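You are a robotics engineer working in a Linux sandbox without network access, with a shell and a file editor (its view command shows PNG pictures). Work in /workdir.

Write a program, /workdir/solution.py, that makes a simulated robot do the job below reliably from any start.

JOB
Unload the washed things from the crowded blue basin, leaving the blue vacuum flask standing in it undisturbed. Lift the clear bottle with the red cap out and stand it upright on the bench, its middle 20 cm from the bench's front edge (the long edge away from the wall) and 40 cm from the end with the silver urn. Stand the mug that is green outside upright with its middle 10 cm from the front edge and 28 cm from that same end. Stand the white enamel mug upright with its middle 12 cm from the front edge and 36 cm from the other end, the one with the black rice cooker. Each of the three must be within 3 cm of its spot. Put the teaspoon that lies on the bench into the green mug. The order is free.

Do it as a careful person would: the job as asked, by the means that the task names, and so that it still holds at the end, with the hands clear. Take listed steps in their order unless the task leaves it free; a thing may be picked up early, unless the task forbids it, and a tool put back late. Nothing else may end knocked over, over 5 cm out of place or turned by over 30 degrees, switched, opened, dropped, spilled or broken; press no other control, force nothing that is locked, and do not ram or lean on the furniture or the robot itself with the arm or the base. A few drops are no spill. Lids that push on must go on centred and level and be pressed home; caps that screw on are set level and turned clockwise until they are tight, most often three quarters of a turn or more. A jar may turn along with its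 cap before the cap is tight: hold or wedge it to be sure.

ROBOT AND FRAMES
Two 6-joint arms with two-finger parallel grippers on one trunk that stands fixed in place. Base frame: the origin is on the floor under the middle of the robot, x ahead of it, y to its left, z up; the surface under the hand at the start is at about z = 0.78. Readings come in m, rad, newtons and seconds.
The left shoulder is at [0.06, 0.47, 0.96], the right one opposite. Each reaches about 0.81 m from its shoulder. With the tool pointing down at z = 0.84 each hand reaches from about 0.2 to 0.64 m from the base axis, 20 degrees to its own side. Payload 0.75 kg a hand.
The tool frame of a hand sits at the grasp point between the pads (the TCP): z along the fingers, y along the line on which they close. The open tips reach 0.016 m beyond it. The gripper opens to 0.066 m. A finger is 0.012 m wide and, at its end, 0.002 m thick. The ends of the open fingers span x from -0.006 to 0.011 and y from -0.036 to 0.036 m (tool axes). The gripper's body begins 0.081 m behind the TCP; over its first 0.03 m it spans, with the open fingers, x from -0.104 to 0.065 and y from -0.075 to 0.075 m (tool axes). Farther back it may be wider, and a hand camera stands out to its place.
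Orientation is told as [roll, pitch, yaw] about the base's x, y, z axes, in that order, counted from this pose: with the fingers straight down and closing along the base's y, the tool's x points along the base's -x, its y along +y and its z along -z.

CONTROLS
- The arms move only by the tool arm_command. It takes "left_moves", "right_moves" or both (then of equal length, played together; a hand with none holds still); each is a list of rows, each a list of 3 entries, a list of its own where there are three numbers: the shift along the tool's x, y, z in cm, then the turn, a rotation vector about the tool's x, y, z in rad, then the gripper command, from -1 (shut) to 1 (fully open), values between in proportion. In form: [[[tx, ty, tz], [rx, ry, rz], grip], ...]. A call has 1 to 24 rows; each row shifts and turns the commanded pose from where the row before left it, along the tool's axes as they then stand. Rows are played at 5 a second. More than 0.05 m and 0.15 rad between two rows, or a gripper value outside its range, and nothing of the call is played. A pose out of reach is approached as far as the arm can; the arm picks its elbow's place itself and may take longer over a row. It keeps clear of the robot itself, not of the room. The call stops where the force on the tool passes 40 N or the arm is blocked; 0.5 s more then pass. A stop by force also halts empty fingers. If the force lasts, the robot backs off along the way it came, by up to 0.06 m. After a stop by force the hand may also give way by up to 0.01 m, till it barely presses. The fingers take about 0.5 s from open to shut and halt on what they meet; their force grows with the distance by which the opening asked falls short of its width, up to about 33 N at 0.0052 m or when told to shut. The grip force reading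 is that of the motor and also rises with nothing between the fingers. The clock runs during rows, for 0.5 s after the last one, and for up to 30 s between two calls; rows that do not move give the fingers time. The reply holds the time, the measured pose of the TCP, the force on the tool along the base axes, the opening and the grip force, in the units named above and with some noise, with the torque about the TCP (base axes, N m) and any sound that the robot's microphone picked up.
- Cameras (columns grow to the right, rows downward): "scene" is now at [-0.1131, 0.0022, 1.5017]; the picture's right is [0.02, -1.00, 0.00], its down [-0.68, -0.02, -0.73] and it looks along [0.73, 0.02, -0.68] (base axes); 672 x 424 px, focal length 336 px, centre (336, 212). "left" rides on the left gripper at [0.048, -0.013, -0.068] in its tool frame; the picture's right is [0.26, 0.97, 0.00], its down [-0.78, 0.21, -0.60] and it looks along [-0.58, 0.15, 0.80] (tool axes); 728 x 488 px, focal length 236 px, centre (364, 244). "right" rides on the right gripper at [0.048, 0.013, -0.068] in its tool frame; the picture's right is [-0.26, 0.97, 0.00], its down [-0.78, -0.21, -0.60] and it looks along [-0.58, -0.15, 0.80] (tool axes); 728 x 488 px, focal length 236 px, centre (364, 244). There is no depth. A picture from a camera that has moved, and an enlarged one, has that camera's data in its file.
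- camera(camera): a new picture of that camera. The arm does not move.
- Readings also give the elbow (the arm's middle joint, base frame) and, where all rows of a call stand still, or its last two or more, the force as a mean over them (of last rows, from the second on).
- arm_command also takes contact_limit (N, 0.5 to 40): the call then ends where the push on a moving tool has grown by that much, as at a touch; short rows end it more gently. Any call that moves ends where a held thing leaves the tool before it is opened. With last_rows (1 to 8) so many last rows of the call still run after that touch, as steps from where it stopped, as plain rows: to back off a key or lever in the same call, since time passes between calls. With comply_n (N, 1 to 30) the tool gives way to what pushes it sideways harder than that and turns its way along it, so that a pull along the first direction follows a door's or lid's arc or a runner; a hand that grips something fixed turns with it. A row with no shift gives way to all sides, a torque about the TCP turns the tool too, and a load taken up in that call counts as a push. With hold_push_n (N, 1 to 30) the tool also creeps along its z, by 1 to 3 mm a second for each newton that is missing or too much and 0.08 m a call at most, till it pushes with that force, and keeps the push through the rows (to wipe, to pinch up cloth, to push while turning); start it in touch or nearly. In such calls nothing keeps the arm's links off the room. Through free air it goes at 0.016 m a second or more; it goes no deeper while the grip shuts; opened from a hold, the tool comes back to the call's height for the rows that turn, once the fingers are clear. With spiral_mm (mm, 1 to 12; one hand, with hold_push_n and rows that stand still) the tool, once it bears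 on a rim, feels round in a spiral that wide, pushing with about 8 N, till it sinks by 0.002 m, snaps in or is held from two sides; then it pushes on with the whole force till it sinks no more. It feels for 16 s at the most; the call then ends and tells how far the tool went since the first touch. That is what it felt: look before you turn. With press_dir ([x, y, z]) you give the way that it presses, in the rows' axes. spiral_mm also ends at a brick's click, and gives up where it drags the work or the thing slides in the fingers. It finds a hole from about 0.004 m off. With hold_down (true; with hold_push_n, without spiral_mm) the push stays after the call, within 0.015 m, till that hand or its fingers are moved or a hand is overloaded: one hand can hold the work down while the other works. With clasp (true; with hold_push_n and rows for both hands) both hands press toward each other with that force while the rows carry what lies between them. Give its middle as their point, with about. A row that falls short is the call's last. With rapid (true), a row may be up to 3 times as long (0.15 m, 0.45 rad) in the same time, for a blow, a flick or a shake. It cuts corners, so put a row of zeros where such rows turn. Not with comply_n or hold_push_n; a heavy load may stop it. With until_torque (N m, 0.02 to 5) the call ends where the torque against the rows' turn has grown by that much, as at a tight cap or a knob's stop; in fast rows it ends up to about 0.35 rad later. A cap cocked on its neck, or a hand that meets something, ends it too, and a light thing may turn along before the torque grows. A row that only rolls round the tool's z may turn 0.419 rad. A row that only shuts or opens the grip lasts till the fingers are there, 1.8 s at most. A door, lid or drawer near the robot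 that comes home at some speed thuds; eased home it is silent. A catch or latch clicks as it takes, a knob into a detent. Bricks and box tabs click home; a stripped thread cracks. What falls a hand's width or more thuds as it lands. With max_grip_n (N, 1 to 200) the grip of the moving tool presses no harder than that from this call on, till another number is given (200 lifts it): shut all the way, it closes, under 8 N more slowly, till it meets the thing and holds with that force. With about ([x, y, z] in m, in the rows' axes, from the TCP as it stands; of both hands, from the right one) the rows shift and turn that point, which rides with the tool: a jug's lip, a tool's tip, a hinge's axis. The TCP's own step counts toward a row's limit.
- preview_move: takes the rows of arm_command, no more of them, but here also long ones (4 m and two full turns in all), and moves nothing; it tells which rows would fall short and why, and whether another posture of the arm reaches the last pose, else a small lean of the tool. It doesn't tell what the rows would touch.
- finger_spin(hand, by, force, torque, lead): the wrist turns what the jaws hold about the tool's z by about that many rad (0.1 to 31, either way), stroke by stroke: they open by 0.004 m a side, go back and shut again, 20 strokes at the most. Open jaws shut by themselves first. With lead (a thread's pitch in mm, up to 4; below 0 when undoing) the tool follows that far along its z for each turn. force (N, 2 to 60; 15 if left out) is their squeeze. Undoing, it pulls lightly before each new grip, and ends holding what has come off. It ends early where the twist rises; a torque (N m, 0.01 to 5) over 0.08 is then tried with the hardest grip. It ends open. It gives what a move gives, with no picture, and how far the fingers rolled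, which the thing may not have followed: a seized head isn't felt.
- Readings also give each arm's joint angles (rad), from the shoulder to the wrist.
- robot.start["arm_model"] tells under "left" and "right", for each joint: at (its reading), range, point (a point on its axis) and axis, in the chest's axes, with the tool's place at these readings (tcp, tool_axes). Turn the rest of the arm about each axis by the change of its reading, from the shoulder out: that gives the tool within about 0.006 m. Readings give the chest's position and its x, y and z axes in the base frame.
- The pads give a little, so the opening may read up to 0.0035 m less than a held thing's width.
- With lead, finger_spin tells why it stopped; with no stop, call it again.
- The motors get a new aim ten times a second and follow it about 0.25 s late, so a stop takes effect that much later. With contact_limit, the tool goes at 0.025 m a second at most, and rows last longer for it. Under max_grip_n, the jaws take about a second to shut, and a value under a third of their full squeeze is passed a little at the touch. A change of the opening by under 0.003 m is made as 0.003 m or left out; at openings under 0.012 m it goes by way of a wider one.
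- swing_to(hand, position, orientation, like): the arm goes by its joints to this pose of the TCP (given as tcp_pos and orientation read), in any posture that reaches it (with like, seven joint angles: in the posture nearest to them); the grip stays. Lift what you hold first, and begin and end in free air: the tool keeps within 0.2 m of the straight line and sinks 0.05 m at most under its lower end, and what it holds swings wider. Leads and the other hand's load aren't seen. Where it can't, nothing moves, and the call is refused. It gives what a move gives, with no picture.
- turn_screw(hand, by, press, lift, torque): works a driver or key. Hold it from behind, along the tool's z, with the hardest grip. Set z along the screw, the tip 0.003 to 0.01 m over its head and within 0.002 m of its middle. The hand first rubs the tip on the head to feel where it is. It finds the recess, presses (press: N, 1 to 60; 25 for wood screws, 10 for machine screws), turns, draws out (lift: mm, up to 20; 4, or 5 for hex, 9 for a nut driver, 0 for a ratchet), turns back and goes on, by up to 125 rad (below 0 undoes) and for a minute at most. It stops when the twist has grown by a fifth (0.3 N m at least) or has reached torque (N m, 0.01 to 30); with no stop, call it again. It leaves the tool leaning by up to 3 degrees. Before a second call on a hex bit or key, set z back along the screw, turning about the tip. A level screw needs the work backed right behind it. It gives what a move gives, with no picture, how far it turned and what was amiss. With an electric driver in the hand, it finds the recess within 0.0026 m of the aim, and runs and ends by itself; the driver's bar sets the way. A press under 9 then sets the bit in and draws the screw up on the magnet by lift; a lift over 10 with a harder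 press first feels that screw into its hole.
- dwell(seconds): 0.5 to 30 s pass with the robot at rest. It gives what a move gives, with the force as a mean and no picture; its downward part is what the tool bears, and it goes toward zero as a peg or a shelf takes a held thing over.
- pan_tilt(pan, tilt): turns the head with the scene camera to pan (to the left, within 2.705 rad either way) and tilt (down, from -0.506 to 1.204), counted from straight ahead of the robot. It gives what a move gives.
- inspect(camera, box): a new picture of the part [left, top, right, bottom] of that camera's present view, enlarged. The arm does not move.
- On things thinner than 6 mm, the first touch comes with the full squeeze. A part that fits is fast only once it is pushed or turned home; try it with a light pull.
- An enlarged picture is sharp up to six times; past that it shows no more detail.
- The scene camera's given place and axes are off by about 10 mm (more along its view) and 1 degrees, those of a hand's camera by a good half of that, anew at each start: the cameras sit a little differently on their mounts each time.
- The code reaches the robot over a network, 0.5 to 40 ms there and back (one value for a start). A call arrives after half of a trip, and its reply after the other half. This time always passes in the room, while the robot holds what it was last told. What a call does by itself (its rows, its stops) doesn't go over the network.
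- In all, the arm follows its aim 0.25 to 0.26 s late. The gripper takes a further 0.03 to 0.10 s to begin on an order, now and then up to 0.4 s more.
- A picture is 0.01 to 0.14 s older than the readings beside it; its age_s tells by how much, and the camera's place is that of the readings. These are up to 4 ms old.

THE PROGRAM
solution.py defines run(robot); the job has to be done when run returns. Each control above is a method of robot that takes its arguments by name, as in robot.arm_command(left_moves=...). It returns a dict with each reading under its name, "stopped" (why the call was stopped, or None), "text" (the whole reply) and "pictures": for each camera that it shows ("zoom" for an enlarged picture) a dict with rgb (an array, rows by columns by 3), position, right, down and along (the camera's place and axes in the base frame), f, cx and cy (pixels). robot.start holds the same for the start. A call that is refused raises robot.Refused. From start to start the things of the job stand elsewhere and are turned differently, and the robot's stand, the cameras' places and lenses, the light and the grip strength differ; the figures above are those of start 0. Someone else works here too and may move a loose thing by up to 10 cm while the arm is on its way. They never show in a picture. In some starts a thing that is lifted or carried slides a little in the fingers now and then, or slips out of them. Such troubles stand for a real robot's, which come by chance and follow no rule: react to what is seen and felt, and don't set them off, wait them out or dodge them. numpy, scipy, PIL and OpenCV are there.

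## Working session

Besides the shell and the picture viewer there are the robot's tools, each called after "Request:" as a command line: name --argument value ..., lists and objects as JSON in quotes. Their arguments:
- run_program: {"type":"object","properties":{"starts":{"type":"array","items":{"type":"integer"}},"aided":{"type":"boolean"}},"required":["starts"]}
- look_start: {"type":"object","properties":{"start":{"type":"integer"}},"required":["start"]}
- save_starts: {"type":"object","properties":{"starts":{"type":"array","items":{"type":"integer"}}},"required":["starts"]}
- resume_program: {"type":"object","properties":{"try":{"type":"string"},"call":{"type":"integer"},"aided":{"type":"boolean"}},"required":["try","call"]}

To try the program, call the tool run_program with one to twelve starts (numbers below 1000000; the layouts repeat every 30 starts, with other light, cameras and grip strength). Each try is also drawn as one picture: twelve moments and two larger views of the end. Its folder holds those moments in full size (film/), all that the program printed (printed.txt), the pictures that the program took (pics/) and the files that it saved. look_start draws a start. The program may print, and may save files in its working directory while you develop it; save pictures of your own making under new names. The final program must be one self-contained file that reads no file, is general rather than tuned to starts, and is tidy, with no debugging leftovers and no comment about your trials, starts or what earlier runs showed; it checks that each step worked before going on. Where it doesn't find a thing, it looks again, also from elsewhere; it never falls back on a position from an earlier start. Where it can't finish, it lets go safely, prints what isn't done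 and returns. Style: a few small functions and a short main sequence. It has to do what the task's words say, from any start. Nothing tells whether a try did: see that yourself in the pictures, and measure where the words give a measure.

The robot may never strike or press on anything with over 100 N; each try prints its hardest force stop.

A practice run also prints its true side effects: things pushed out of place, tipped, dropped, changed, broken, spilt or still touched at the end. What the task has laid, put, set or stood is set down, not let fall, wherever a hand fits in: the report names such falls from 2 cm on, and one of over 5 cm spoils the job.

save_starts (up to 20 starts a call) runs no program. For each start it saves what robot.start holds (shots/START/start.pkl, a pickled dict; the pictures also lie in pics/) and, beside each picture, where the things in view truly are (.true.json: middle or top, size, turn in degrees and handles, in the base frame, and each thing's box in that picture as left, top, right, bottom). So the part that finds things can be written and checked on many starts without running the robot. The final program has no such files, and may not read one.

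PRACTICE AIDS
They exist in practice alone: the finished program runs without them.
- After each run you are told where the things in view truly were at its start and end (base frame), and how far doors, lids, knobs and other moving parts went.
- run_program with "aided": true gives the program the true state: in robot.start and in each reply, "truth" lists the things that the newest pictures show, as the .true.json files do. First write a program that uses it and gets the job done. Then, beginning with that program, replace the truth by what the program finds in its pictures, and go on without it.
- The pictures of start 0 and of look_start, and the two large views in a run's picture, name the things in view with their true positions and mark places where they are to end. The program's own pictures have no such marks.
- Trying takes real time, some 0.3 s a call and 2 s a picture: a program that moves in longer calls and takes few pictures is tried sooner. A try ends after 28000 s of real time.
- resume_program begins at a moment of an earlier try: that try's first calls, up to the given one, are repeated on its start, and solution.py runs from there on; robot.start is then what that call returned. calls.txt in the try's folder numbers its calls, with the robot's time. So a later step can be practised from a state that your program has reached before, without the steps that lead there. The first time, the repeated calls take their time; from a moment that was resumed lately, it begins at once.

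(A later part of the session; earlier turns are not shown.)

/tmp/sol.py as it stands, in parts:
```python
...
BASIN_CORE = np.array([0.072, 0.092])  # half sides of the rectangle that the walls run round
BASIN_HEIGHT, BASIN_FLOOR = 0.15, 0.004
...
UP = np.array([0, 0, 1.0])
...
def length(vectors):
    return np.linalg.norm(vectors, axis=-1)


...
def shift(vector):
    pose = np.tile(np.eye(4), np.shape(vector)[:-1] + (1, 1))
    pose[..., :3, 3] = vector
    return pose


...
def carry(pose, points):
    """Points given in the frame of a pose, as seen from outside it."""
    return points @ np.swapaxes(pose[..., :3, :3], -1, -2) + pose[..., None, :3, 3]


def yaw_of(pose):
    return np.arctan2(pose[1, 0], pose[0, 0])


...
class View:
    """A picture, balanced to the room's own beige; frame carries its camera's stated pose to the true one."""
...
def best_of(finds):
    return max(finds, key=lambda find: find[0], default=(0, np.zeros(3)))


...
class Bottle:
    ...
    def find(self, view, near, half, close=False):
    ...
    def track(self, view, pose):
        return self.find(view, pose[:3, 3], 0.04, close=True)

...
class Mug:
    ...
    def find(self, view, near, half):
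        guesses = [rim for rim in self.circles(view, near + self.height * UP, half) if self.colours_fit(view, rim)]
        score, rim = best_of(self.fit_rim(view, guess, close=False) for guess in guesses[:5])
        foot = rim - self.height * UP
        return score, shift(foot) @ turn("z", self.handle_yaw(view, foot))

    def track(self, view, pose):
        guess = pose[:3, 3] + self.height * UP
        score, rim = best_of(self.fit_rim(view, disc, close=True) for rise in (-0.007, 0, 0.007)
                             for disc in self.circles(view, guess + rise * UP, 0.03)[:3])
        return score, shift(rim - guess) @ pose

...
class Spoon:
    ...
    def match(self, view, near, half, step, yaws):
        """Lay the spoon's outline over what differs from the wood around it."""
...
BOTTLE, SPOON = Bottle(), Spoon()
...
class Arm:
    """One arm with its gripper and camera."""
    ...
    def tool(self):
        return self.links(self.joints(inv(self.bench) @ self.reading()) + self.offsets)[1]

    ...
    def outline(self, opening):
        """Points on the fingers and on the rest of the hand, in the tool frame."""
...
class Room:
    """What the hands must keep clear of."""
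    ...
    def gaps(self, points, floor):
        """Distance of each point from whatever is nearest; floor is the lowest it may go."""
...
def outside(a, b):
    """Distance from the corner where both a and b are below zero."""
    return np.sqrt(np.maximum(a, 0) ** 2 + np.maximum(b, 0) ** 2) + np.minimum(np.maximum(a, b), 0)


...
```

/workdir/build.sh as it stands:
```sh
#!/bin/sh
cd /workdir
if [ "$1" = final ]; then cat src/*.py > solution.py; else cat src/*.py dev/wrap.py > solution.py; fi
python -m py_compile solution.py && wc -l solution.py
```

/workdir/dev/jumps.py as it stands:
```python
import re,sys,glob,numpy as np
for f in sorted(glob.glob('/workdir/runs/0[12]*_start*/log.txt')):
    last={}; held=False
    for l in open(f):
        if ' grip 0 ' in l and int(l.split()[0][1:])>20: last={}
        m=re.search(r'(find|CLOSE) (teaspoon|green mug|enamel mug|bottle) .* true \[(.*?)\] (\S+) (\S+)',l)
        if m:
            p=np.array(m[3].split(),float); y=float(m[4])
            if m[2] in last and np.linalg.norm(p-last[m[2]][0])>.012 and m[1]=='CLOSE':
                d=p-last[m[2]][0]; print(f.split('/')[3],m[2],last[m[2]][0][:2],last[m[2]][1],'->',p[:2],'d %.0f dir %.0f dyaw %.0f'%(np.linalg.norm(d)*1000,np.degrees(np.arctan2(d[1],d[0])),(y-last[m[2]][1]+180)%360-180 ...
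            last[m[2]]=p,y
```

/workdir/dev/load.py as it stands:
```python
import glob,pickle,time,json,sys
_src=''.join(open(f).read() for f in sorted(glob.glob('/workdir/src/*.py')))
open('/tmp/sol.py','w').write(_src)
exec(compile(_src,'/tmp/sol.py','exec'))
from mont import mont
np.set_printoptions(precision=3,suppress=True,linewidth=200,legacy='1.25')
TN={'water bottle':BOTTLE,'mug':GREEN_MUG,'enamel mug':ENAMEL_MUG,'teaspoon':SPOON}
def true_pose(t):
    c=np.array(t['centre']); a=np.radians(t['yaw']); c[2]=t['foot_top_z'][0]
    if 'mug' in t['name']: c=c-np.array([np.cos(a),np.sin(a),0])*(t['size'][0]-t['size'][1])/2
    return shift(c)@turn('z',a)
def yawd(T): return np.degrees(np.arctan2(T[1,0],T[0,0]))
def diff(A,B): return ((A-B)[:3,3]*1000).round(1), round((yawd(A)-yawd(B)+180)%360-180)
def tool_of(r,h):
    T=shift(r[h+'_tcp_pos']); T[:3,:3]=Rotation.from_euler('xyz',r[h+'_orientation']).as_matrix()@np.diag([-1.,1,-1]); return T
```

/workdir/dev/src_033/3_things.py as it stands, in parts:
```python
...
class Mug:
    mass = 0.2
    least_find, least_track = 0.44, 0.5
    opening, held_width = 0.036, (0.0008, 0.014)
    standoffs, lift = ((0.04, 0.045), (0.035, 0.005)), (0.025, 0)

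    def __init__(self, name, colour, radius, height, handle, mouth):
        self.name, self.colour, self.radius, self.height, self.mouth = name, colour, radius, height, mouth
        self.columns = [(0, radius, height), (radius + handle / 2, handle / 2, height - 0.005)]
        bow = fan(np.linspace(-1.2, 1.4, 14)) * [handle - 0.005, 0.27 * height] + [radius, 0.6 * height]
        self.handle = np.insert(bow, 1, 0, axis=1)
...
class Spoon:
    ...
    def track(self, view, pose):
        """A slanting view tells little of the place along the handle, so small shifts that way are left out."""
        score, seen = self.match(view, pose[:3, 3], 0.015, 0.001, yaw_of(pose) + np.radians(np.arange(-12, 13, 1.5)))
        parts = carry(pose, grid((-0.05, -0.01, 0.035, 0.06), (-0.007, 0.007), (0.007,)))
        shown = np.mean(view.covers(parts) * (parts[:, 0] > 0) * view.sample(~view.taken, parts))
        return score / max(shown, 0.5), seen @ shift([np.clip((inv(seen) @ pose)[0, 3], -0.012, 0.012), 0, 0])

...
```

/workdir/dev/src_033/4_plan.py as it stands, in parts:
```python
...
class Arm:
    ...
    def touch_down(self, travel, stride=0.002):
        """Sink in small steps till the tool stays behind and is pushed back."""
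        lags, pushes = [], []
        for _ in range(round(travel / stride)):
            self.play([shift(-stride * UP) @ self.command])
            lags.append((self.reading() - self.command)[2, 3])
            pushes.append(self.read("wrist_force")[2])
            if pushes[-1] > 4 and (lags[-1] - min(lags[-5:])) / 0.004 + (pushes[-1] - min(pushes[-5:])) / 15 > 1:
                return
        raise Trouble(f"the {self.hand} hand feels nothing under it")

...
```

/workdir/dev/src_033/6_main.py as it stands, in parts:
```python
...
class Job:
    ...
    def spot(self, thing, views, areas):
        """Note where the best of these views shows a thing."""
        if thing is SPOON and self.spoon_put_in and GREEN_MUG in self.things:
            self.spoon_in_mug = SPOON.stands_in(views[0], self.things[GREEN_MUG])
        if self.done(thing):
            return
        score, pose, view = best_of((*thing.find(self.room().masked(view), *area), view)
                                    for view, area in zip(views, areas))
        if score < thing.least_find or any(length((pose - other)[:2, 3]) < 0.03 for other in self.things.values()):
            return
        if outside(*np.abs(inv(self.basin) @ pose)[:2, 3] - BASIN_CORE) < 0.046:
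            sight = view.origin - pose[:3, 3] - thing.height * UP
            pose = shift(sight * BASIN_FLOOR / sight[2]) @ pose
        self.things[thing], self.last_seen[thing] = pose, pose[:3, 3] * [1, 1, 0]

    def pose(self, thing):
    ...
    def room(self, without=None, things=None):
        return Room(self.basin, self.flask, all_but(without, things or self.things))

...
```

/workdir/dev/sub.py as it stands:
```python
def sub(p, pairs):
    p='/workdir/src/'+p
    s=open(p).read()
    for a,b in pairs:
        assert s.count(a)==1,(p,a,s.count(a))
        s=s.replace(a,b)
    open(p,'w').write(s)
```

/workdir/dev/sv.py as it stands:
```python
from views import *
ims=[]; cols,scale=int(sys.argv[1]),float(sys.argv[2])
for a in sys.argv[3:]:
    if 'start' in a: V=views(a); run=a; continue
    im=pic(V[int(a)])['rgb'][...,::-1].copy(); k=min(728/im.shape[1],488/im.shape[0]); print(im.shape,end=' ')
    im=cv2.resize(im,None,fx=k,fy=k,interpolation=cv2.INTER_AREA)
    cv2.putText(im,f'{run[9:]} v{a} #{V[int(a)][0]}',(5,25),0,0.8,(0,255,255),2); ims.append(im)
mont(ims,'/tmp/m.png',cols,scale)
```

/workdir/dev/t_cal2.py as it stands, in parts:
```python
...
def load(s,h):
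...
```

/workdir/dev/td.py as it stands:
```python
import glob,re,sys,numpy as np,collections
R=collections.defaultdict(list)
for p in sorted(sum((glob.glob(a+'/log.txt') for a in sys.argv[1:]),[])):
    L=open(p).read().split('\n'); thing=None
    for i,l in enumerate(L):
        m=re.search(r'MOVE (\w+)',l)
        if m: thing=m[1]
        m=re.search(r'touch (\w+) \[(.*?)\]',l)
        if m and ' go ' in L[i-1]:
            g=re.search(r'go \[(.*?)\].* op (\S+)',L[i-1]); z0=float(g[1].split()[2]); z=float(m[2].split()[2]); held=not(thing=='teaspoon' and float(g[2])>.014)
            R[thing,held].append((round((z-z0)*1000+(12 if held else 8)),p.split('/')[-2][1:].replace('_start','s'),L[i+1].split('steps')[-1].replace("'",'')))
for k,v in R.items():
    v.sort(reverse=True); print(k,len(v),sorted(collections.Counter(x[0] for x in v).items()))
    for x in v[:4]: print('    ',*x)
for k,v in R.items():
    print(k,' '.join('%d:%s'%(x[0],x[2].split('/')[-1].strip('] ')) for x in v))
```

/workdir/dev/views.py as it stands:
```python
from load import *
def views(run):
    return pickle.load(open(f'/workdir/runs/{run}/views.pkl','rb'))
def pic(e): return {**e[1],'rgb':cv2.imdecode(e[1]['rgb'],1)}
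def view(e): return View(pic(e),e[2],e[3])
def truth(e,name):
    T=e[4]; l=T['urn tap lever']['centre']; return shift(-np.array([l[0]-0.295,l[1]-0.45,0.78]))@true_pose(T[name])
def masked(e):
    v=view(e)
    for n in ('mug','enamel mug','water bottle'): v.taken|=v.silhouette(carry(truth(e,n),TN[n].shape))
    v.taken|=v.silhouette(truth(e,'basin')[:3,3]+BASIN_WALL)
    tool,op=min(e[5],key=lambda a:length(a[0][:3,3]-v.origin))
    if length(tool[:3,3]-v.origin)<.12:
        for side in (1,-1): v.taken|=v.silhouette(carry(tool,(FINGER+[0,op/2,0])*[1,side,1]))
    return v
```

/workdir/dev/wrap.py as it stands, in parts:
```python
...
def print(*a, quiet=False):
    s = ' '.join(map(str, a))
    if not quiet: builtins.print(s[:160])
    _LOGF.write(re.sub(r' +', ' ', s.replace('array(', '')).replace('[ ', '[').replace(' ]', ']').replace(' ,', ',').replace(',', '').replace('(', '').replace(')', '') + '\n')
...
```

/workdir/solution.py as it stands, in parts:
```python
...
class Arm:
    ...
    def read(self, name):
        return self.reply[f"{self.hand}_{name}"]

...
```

```bash
cd /workdir/dev; (python t_det.py mug ../runs/03[23]* > /tmp/a.txt; python t_det.py bottle ../runs/03[23]* >> /tmp/a.txt) & python t_det.py spoon ../runs/03[123]*; wait; cat /tmp/a.txt; python jumps.py ../runs/033* 2>&1 | tail -12
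```

```text
teaspoon find edge 1 med 0.93 [(0.93, '1s123', 17)]
teaspoon find false 281 med 0.45 [(0.6, '3s166', 49), (0.6, '3s166', 60), (0.59, '3s166', 18), (0.59, '3s166', 55)]
teaspoon find hit 129 med 0.93 [(0.75, '3s166', 53), (0.76, '3s166', 47), (0.76, '3s166', 58), (0.77, '1s130', 53)] d [-0.4 -0.2  0.8] [1.6 0.9 1.3] yaw 4 ('3s166', 53) t 0.38
teaspoon track MISS 1 med 0.65 [(0.65, '1s147', 62)]
teaspoon track false 3 med 0.13 [(0.16, '3s156', 46), (0.13, '3s159', 46), (0.13, '3s174', 46)]
teaspoon track hit 86 med 0.82 [(0.55, '1s135', 62), (0.55, '3s151', 62), (0.6, '1s148', 62), (0.61, '1s147', 61)] d [0.2 0.5 0.7] [2.5 1.8 1.2] yaw 4 ('1s137', 88) t 0.10
enamel mug find edge 8 med 0.71 [(0.78, '3s174', 49), (0.78, '3s174', 54), (0.74, '3s174', 60), (0.71, '3s170', 55)]
enamel mug find false 152 med 0.28 [(0.4, '3s166', 47), (0.38, '3s166', 16), (0.33, '2s158', 53), (0.33, '3s161', 73)]
enamel mug find hit 80 med 0.82 [(0.67, '3s170', 54), (0.69, '3s161', 69), (0.69, '3s170', 49), (0.71, '2s158', 59)] d [ 2.4  0.4 -2.7] [1.8 0.5 1.9] yaw 158 ('3s170', 65) t 0.08
enamel mug track false 1 med 0.33 [(0.33, '3s170', 57)]
enamel mug track hit 29 med 0.83 [(0.75, '3s154', 62), (0.78, '3s159', 67), (0.78, '3s161', 71), (0.79, '3s159', 66)] d [0.4 2.  2.2] [1.1 1.  2.6] yaw 6 ('3s159', 67) t 0.08
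green mug find edge 3 med 0.5 [(1.0, '2s158', 53), (0.5, '2s158', 16), (0.47, '2s158', 47)]
green mug find false 157 med 0.0 [(0.35, '3s159', 16), (0.35, '3s159', 47), (0.28, '3s159', 52), (0.17, '3s166', 16)]
green mug find hit 80 med 0.94 [(0.57, '3s170', 17), (0.58, '2s158', 17), (0.58, '3s167', 17), (0.6, '3s154', 48)] d [ 3.8 -0.1 -2. ] [2.4 0.7 2. ] yaw 3 ('3s174', 74) t 0.06
green mug track false 1 med 0.32 [(0.32, '3s176', 57)]
green mug track hit 27 med 0.93 [(0.82, '3s154', 57), (0.83, '3s151', 52), (0.85, '3s176', 62), (0.86, '3s169', 52)] d [ 0.6 -1.1  2. ] [0.6 1.3 0.8] yaw 2 ('3s154', 57) t 0.06
bottle find edge 2 med 0.94 [(0.95, '2s158', 16), (0.94, '2s158', 47)]
bottle find false 158 med 0.0 [(0, '2s158', 18), (0, '2s158', 49), (0, '2s158', 54), (0, '2s158', 55)]
bottle find hit 80 med 0.89 [(0.68, '3s159', 68), (0.69, '3s154', 69), (0.69, '3s159', 58), (0.69, '3s159', 63)] d [ 1.9  1.  -1.2] [1.6 0.8 1.9] yaw 180 ('3s154', 69) t 0.01
bottle track hit 39 med 0.85 [(0.59, '3s176', 51), (0.64, '3s161', 56), (0.66, '3s169', 46), (0.7, '3s154', 51)] d [ 0.5 -1.9  0.5] [1.5 2.8 0.9] yaw 180 ('3s176', 51) t 0.00
017_start83 teaspoon [0.087 0.246] 172.0 -> [0.084 0.188] d 58 dir -93 dyaw -14
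023_start72 green mug [0.219 0.076] -90.0 -> [0.159 0.048] d 66 dir -155 dyaw 0
023_start74 enamel mug [ 0.126 -0.293] 8.0 -> [ 0.194 -0.342] d 84 dir -36 dyaw 2
023_start80 green mug [0.24  0.041] -90.0 -> [0.168 0.036] d 72 dir -176 dyaw 1
023_start81 teaspoon [0.079 0.227] 146.0 -> [0.169 0.228] d 90 dir 1 dyaw -2
023_start82 teaspoon [0.085 0.265] -180.0 -> [0.102 0.204] d 63 dir -74 dyaw 0
024_start74 enamel mug [ 0.125 -0.071] 90.0 -> [ 0.149 -0.013] d 63 dir 68 dyaw 0
025_start65 teaspoon [0.085 0.264] 180.0 -> [0.162 0.198] d 101 dir -41 dyaw -7
025_start69 teaspoon [0.085 0.531] -135.0 -> [0.144 0.546] d 61 dir 14 dyaw 2
025_start84 teaspoon [0.022 0.26 ] -77.0 -> [0.067 0.328] d 82 dir 57 dyaw -5
025_start92 teaspoon [0.058 0.24 ] -180.0 -> [0.112 0.168] d 90 dir -53 dyaw -8
025_start93 teaspoon [0.063 0.185] -167.0 -> [0.132 0.188] d 69 dir 2 dyaw 1
```

```bash
cd /workdir; grep -E "v(47|16) find enamel|v49 find tea" runs/033_start166/log.txt; grep -E "v6[12] CLOSE" -A0 runs/031_start147/log.txt;  grep -E "v62 CLOSE" -B6 -A6 runs/031_start147/log.txt | grep -E "MOVE|grip"; python dev/td.py runs/033* | grep -A1 "green', True) 1[23] " | tail -1; f=$(grep -l "/31'\]" runs/033*/log.txt); grep -B9 -A4 "/31'\]" $f | cut -c1-130; cd dev;  python sv.py 3 0.6 031_start147 61 62 033_start166 49
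```

```text
#29 v16 find enamel mug 0.36 [0.166 0.11 -0.] 140 true [0.145 -0.051 0.004] 90.0 0
#140 v47 find enamel mug 0.36 [0.166 0.11 -0.] 140 true [0.145 -0.051 0.004] 90.0 0
#140 v49 find teaspoon 0.6 [0.182 -0.462 0.] 170 true [0.094 0.532 -0.003] -49.0 13
#197 v61 CLOSE teaspoon 0.61 [0.061 0.233 0.] 40 true [0.065 0.239 0.] 43.0 0
--
#199 v62 CLOSE teaspoon 0.65 [0.056 0.228 0.] 42 true [0.065 0.239 0.] 43.0 0
#193 MOVE teaspoon left cost 0.032 grip [-0.047 -0. 0.017] z[0.12 0. -0.99] y[0. -1. 0.] place [0.076 0.352 0.08] 57 cpu 0.5
#194 grip 0.03 0.0296 [7.7 4.5 9.9]
     15 33s169  [104.8/23 104.2/28 104.0/31]
#144 go [0.203 0.066 0.135] err [1. -0. -0.5 0.2 -0.2 -0.1] op 0.0357
#145 v52 CLOSE green mug 0.88 [0.241 0.054 0.006] -92 true [0.24 0.054 0.004] -90.0 0
#146 go [0.204 0.067 0.095] err [-0.2 -0.2 0.3 0.2 -0.3 -0.3] op 0.0357
#147 grip 0 0.0048 [3.4 -4.4 5.3]
#149 go [0.204 0.068 0.118] err [1.4 0.7 -6.5 0.2 0.3 0.1] op 0.0085
#149 route M 1.00 gap 0.023 strain 0.00 top 0.33 cpu 2.6
#152 go [0.064 0.35 0.129] err [-0.4 -0.5 1.7 -0.5 -0.1 -0.2] op 0.0044
#153 go [0.064 0.35 0.101] err [0.1 -1.5 3.8 -0.2 -0.2 -0.] op 0.0044
#156 touch True [0.065 0.347 0.104] [-3.3 -3.3 31.4]
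#156 steps ['104.8/23' '104.2/28' '104.0/31']
#156 PUT green mug
#157 grip 0.036 0.0354 [5.2 -2.9 3.0]
#159 go [0.065 0.346 0.144] err [0.3 -0.2 -0.2 -0.2 0.1 -0.1] op 0.0354
#160 go [0.068 0.343 0.189] err [0.8 2.2 1.3 0.2 -0.3 0.4] op 0.0354
(488, 728, 3) (488, 728, 3) (424, 672, 3) 
```

View /tmp/m.png

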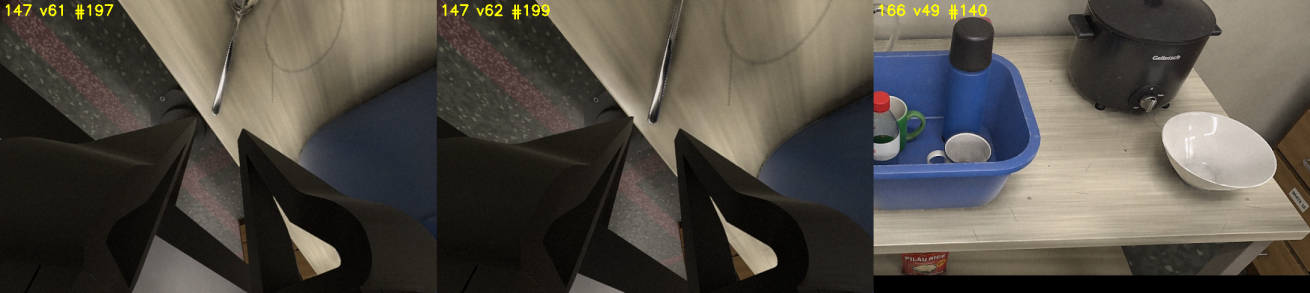

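```bash
cd /workdir/dev; cat > mk_sp.py <<'E'
from views import *
out=[]
for p in sorted(glob.glob('/workdir/runs/0[23]*/finds.pkl')):
    run=p.split('/')[-2]
    try: V=views(run); F=pickle.load(open(p,'rb'))
    except Exception as e: continue
    for kind,i,name,near,half in F:
        if name=='teaspoon' and kind=='track' and len(V[i])>5 and name in V[i][4]: out.append((run,i,near,V[i]))
pickle.dump(out,open('/tmp/sp.pkl','wb')); print(len(out))
E
python mk_sp.py; cat > d1.py <<'E'
from views import *
D=pickle.load(open('/tmp/sp.pkl','rb'))[int(sys.argv[1])::2]; A=[];B=[]
for run,i,near,e in D:
    T=truth(e,'teaspoon'); T[2,3]=0
    if length((T-near)[:2,3])>.02: continue
    v=masked(e); tool=min(e[5],key=lambda a:length(a[0][:3,3]-v.origin))[0]; gx=(inv(T)@tool)[0,3]; high=tool[2,3]>.075
    s,P=SPOON.find(v,near[:3,3],.1); A.append((round(s,2),round(length((P-T)[:2,3])*1000),run[1:3]+run[9:],i))
    for d in (.06,.09,-.06,-.09):
        prior=near@shift([d,0,0]); sc,Q=SPOON.track(v,prior); B.append((d,high,sc>.35 and abs((inv(prior)@Q)[1,3])<.01, s>.6 and length((P-prior)[:2,3])>.03))
print(len(A),'false far',sorted([a for a in A if a[1]>20],reverse=True)[:5],'near',np.percentile([a[0] for a in A if a[1]<=20],[0,10,50]),sum(a[1]<=20 for a in A))
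B=np.array(B,float)
for d in (.06,.09,-.06,-.09):
    for h in (1,0):
        b=B[(B[:,0]==d)&(B[:,1]==h)]; print(d,h,len(b),'accepted now',b[:,2].sum(),'with wide',(b[:,2]*(1-b[:,3])).sum(),end=' | ')
    print()
E
python d1.py 0 > /tmp/a.txt & python d1.py 1; wait; cat /tmp/a.txt
```

```text
219
104 false far [(0.59, 46, '31128', 96), (0.57, 32, '33169', 61), (0.56, 112, '2366', 66), (0.55, 77, '31147', 61), (0.54, 64, '2287', 67)] near [0.4  0.48 0.74] 95
0.06 1 61 accepted now 33.0 with wide 13.0 | 0.06 0 43 accepted now 22.0 with wide 15.0 | 
0.09 1 61 accepted now 5.0 with wide 0.0 | 0.09 0 43 accepted now 3.0 with wide 1.0 | 
-0.06 1 61 accepted now 41.0 with wide 13.0 | -0.06 0 43 accepted now 23.0 with wide 13.0 | 
-0.09 1 61 accepted now 27.0 with wide 8.0 | -0.09 0 43 accepted now 20.0 with wide 10.0 | 
106 false far [(0.65, 22, '33154', 67), (0.63, 67, '2384', 86), (0.56, 70, '31121', 62), (0.56, 38, '2379', 67), (0.55, 113, '31122', 80)] near [0.43  0.493 0.72 ] 94
0.06 1 49 accepted now 22.0 with wide 10.0 | 0.06 0 57 accepted now 36.0 with wide 22.0 | 
0.09 1 49 accepted now 2.0 with wide 0.0 | 0.09 0 57 accepted now 6.0 with wide 0.0 | 
-0.06 1 49 accepted now 34.0 with wide 13.0 | -0.06 0 57 accepted now 38.0 with wide 20.0 | 
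-0.09 1 49 accepted now 25.0 with wide 9.0 | -0.09 0 57 accepted now 32.0 with wide 14.0 | 
```

```bash
cd /workdir/dev; cat > d1.py <<'E'
from views import *
D=pickle.load(open('/tmp/sp.pkl','rb')); B=[]
class A: hand='left'
f,h=Arm.outline(A,.03); parts=[f[f[:,1]>0],f[f[:,1]<0],h[:42],h[42:60],h[60:68],h[68:]]
parts[0]=np.vstack([parts[0],parts[0]*[1,0,1]+[0,.015,0]]); parts[1]=parts[0]*[1,-1,1]
for run,i,near,e in D:
    l=e[4]['urn tap lever']['centre']; eye=np.array([-.1,0,1.49])-[l[0]-.295,l[1]-.45,.78]
    o=View(pic(e),e[2],e[3]).origin; tool=min(e[5],key=lambda a:length(a[0][:3,3]-o))[0]
    lev=lambda P:np.float32((eye+(P-eye)*eye[2]/(eye[2]-P[:,2:]))[:,:2])
    H=[cv2.convexHull(lev(carry(tool,p))) for p in parts]
    B.append([tool[2,3]>.075]+[np.mean([all(cv2.pointPolygonTest(k,tuple(map(float,p[:2])),False)<0 for k in H) for p in carry(near@shift([d,0,0]),SPOON.shape)]) for d in (0,-.06,-.09,.06)])
B=np.array(B,float)
for h in (1,0): print(h,(B[B[:,0]==h,1:]>.85).mean(0),(B[B[:,0]==h,1:]>.6).mean(0))
E
python d1.py
```

```text
1 [0.73  0.802 0.802 0.748] [0.802 0.892 0.937 0.865]
0 [0.546 0.546 0.583 0.62 ] [0.694 0.787 0.824 0.824]
```

```bash
cd /workdir/dev; cat > d1.py <<'E'
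from views import *
D=pickle.load(open('/tmp/sp.pkl','rb')); B=[]
for run,i,near,e in D:
    T=truth(e,'teaspoon'); T[2,3]=0
    if length((T-near)[:2,3])>.02: continue
    v=masked(e); raw=lambda d: SPOON.match(v,(T@shift([d,0,0]))[:3,3],.008,.002,yaw_of(T)+np.radians(np.arange(-6,7,3)))[0]
    sc,Q=SPOON.track(v,near)
    B.append([sc]+[SPOON.track(v,near@shift([d,0,0]))[0] for d in (.06,.08)]+[raw(d) for d in np.arange(-.1,.181,.02)]+[(inv(T)@Q)[0,3],(inv(T)@near)[0,3]])
B=np.array(B); np.save('/tmp/B.npy',B)
print('hit',np.sort(B[:,0])[:12]); print('6cm',np.percentile(B[:,1],[25,50,75,90,100]),'8cm',np.percentile(B[:,2],[25,50,75,90,100]))
R=B[:,3:-2]; true=R[:,5]; rival=R[:,[0,1,2,8,9,10]].max(1)
print('true - rival(6..10cm)',np.sort(true-rival)[:12]); print('true - wrong prior', np.percentile(true-R[:,8],[0,5,25,50]),np.percentile(true-R[:,9],[0,5,25,50]))
print('along err',np.percentile(B[:,-2],[0,5,50,95,100]),'prior',np.percentile(B[:,-1],[0,5,50,95,100]))
E
python d1.py
```

```text
hit [0.406 0.444 0.501 0.504 0.515 0.53  0.536 0.551 0.553 0.559 0.562 0.567]
6cm [0.28  0.427 0.507 0.564 0.672] 8cm [0.21  0.321 0.374 0.428 0.619]
true - rival(6..10cm) [-0.112 -0.094 -0.017 -0.01  -0.     0.008  0.011  0.02   0.021  0.043  0.043  0.043]
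true - wrong prior [0.09  0.174 0.306 0.451] [0.155 0.256 0.393 0.51 ]
along err [-0.016 -0.005  0.001  0.003  0.004] prior [-0.008 -0.004  0.001  0.003  0.004]
```

```bash
cd /workdir/dev; python - <<'E'
from sub import sub
sub('3_things.py',[('''        score, seen = self.match(view, pose[:3, 3], 0.015, 0.001, yaw_of(pose) + np.radians(np.arange(-12, 13, 1.5)))
''','''        yaws = yaw_of(pose) + np.radians(np.arange(-12, 13, 1.5))
        (score, seen), *slid = (self.match(view, pose[:3] @ [x, 0, 0, 1], 0.015, 0.001, yaws) for x in (0, -0.06, -0.09))
        if best_of(slid)[0] > score + 0.17:
            return best_of(slid)
'''),
('seen @ shift([np.clip((inv(seen) @ pose)[0, 3], -0.012, 0.012), 0, 0])','seen @ shift([(inv(seen) @ pose)[0, 3], 0, 0])'),
('least_find, least_track = 0.44, 0.5','least_find, least_track = 0.45, 0.5')])
sub('6_main.py',[('''        score, pose, view = best_of((*thing.find(self.room().masked(view), *area), view)
                                    for view, area in zip(views, areas))
        if score < thing.least_find or any(length((pose - other)[:2, 3]) < 0.03 for other in self.things.values()):
            return
        if outside(*np.abs(inv(self.basin) @ pose)[:2, 3] - BASIN_CORE) < 0.046:
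            sight = view.origin - pose[:3, 3] - thing.height * UP
            pose = shift(sight * BASIN_FLOOR / sight[2]) @ pose
        self.things[thing], self.last_seen[thing] = pose, pose[:3, 3] * [1, 1, 0]
''','''        room, best = self.room(), thing.least_find
        for view, area in zip(views, areas):
            score, pose = thing.find(room.masked(view), *area)
            if outside(*np.abs(inv(self.basin) @ pose)[:2, 3] - BASIN_CORE) < 0.046:
                sight = view.origin - pose[:3, 3] - thing.height * UP
                pose = shift(sight * BASIN_FLOOR / sight[2]) @ pose
            if score > best and room.gaps(pose[:3, 3], -1) > -0.02:  # it can't be inside something else
                best, self.things[thing], self.last_seen[thing] = score, pose, pose[:3, 3] * [1, 1, 0]
''')])
E
awk 'length>120{print FILENAME": "FNR}' ../src/*.py
cat > d1.py <<'E'
from views import *
D=pickle.load(open('/tmp/sp.pkl','rb'))[int(sys.argv[1])::2]; B=[]
for run,i,near,e in D:
    T=truth(e,'teaspoon'); T[2,3]=0
    if length((T-near)[:2,3])>.02: continue
    v=masked(e); row=[]
    for d in (0,.06,.08,.1):
        P=near@shift([d,0,0]); sc,Q=SPOON.track(v,P); row.append(sc>=.35 and length((Q-P)[:2,3])<.01)
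    if not row[0]: print(run,i,SPOON.track(v,near)[0],diff(SPOON.track(v,near)[1],near),diff(T,near))
    B.append(row)
print(len(B),np.sum(B,0))
print(Room(np.eye(4),np.zeros(3),{}).gaps(np.array([.14,-.46,0]),-1))
E
python d1.py 0 > /tmp/a.txt & python d1.py 1; wait; cat /tmp/a.txt
```

```text
../src/3_things.py: 149
023_start78 79 0.8160454 (array([-12.1,   4.3,   0. ]), 0) (array([1., 1., 0.]), -2)
104 [103   8   1   0]
-0.063768946
023_start78 83 0.8106713 (array([-13. ,   4.2,   0. ]), 2) (array([1., 1., 0.]), -2)
106 [105   9   0   0]
-0.063768946
```

```bash
cd /workdir/dev; python - <<'E'
from sub import sub
sub('3_things.py',[('''        """A slanting view tells little of the place along the handle, so small shifts that way are left out."""
''','''        """A slanting view tells little of the place along the handle: a shift that way has to fit far better."""
'''),
('''        (score, seen), *slid = (self.match(view, pose[:3] @ [x, 0, 0, 1], 0.015, 0.001, yaws) for x in (0, -0.06, -0.09))
        if best_of(slid)[0] > score + 0.17:
            return best_of(slid)
''','''        score, seen = self.match(view, pose[:3, 3], 0.015, 0.001, yaws)
        slid = best_of(self.match(view, pose[:3] @ [x, 0, 0, 1], 0.015, 0.001, yaws) for x in (-0.06, -0.09))
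        if slid[0] > score + 0.17:
            return slid
''')])
sub('4_plan.py',[('''            if pushes[-1] > 4 and (lags[-1] - min(lags[-5:])) / 0.004 + (pushes[-1] - min(pushes[-5:])) / 15 > 1:
''','''            held_up = (lags[-1] - min(lags[-5:])) / 0.004 + (pushes[-1] - min(pushes[-5:])) / 15 > 1
            if pushes[-1] > (4 if held_up else 20):
''')])
E
awk 'length>120{print FILENAME": "FNR}' ../src/*.py; cd ..; ./build.sh; python -m pyflakes solution.py 2>/dev/null | head
```

```text
1315 solution.py
```

Request:
run_program --starts '[177]' --aided true

```text
start 177: the program ran to its end; ended at 469 s after 221 calls; force stops 0; side effects: none; picture: runs/034_start177/film.png
truly, at the start (base frame, m): water bottle middle [0.465, -0.003, 0.889], turned 180.0 degrees; tea bench top [0.635, -0.05, 0.78], turned -90.0 degrees; mug middle [0.565, -0.031, 0.831], turned -90.0 degrees; enamel mug middle [0.47, -0.143, 0.824], turned 90.0 degrees; teaspoon middle [0.39, 0.189, 0.787], turned 43.0 degrees; vacuum flask middle [0.575, -0.163, 0.91], turned 180.0 degrees; flask cup middle [0.575, -0.163, 1.016], turned 180.0 degrees; basin middle [0.52, -0.088, 0.855], turned -90.0 degrees
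truly, at the end (base frame, m): water bottle middle [0.54, 0.197, 0.885], turned -150.0 degrees; tea bench top [0.635, -0.05, 0.78], turned -90.0 degrees; mug middle [0.425, 0.313, 0.827], turned 9.0 degrees; enamel mug middle [0.461, -0.342, 0.82], turned -5.0 degrees; teaspoon middle [0.394, 0.293, 0.851], turned 63.0 degrees; vacuum flask middle [0.575, -0.163, 0.91], turned 180.0 degrees; urn tap lever middle [0.62, 0.4, 0.953], turned to 0.0 degrees (shut 0.0, open 60.0); urn lid middle [0.776, 0.4, 1.187], turned -90.0 degrees; flask cup middle [0.575, -0.163, 1.016], turned 180.0 degrees
truly, parts that move: urn tap lever turns from 0 (shut) to 60 (open) degrees: 0 at the start, 0 to 0 on the way, 0 at the end; urn heat dial turns from 180 (shut) to 0 (open) degrees: 180 at the start, 180 to 180 on the way, 180 at the end; rice cooker heat dial turns from 210 (shut) to 0 (open) degrees: 210 at the start, 210 to 210 on the way, 210 at the end
```

View /workdir/runs/034_start177/film.png

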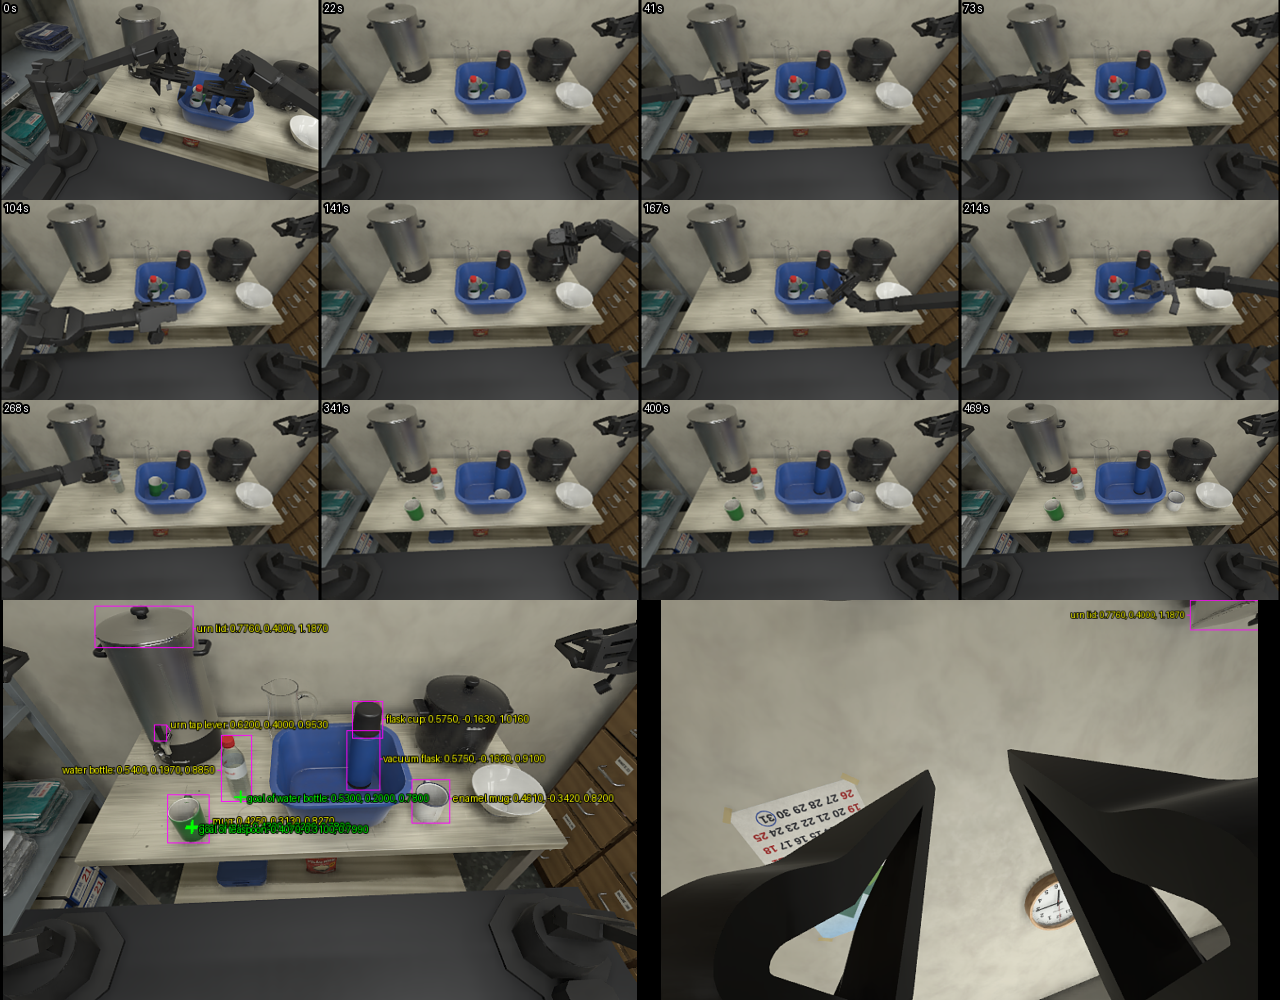

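```bash
cd /workdir; rm -rf dev/src_035; cp -r src dev/src_035; ./build.sh final; grep -nE "truth|open\(|pickle|TODO|debug" solution.py; python - <<'E'
import ast,re
s=open('solution.py').read(); t=ast.parse(s)
names=[n.name for n in ast.walk(t) if isinstance(n,(ast.FunctionDef,ast.ClassDef))]+[a.asname or a.name for n in t.body if isinstance(n,(ast.Import,ast.ImportFrom)) for a in n.names]+re.findall(r'\b[A-Z][A-Z_]{3,}\b',s)
print('unused:',sorted({n for n in names if len(re.findall(r'\b'+n+r'\b',s))<2}))
print('longest:',sorted(((n.end_lineno-n.lineno+1,n.name) for n in ast.walk(t) if isinstance(n,ast.FunctionDef)),reverse=True)[:4])
E
```

```text
1229 solution.py
unused: ['BORDER_REPLICATE', 'INTER_LINEAR', 'MORPH_CLOSE', 'MORPH_CROSS']
longest: [(26, 'fit_bench'), (22, 'fit_rim'), (22, 'cheapest_way'), (18, 'fit_arms')]
```

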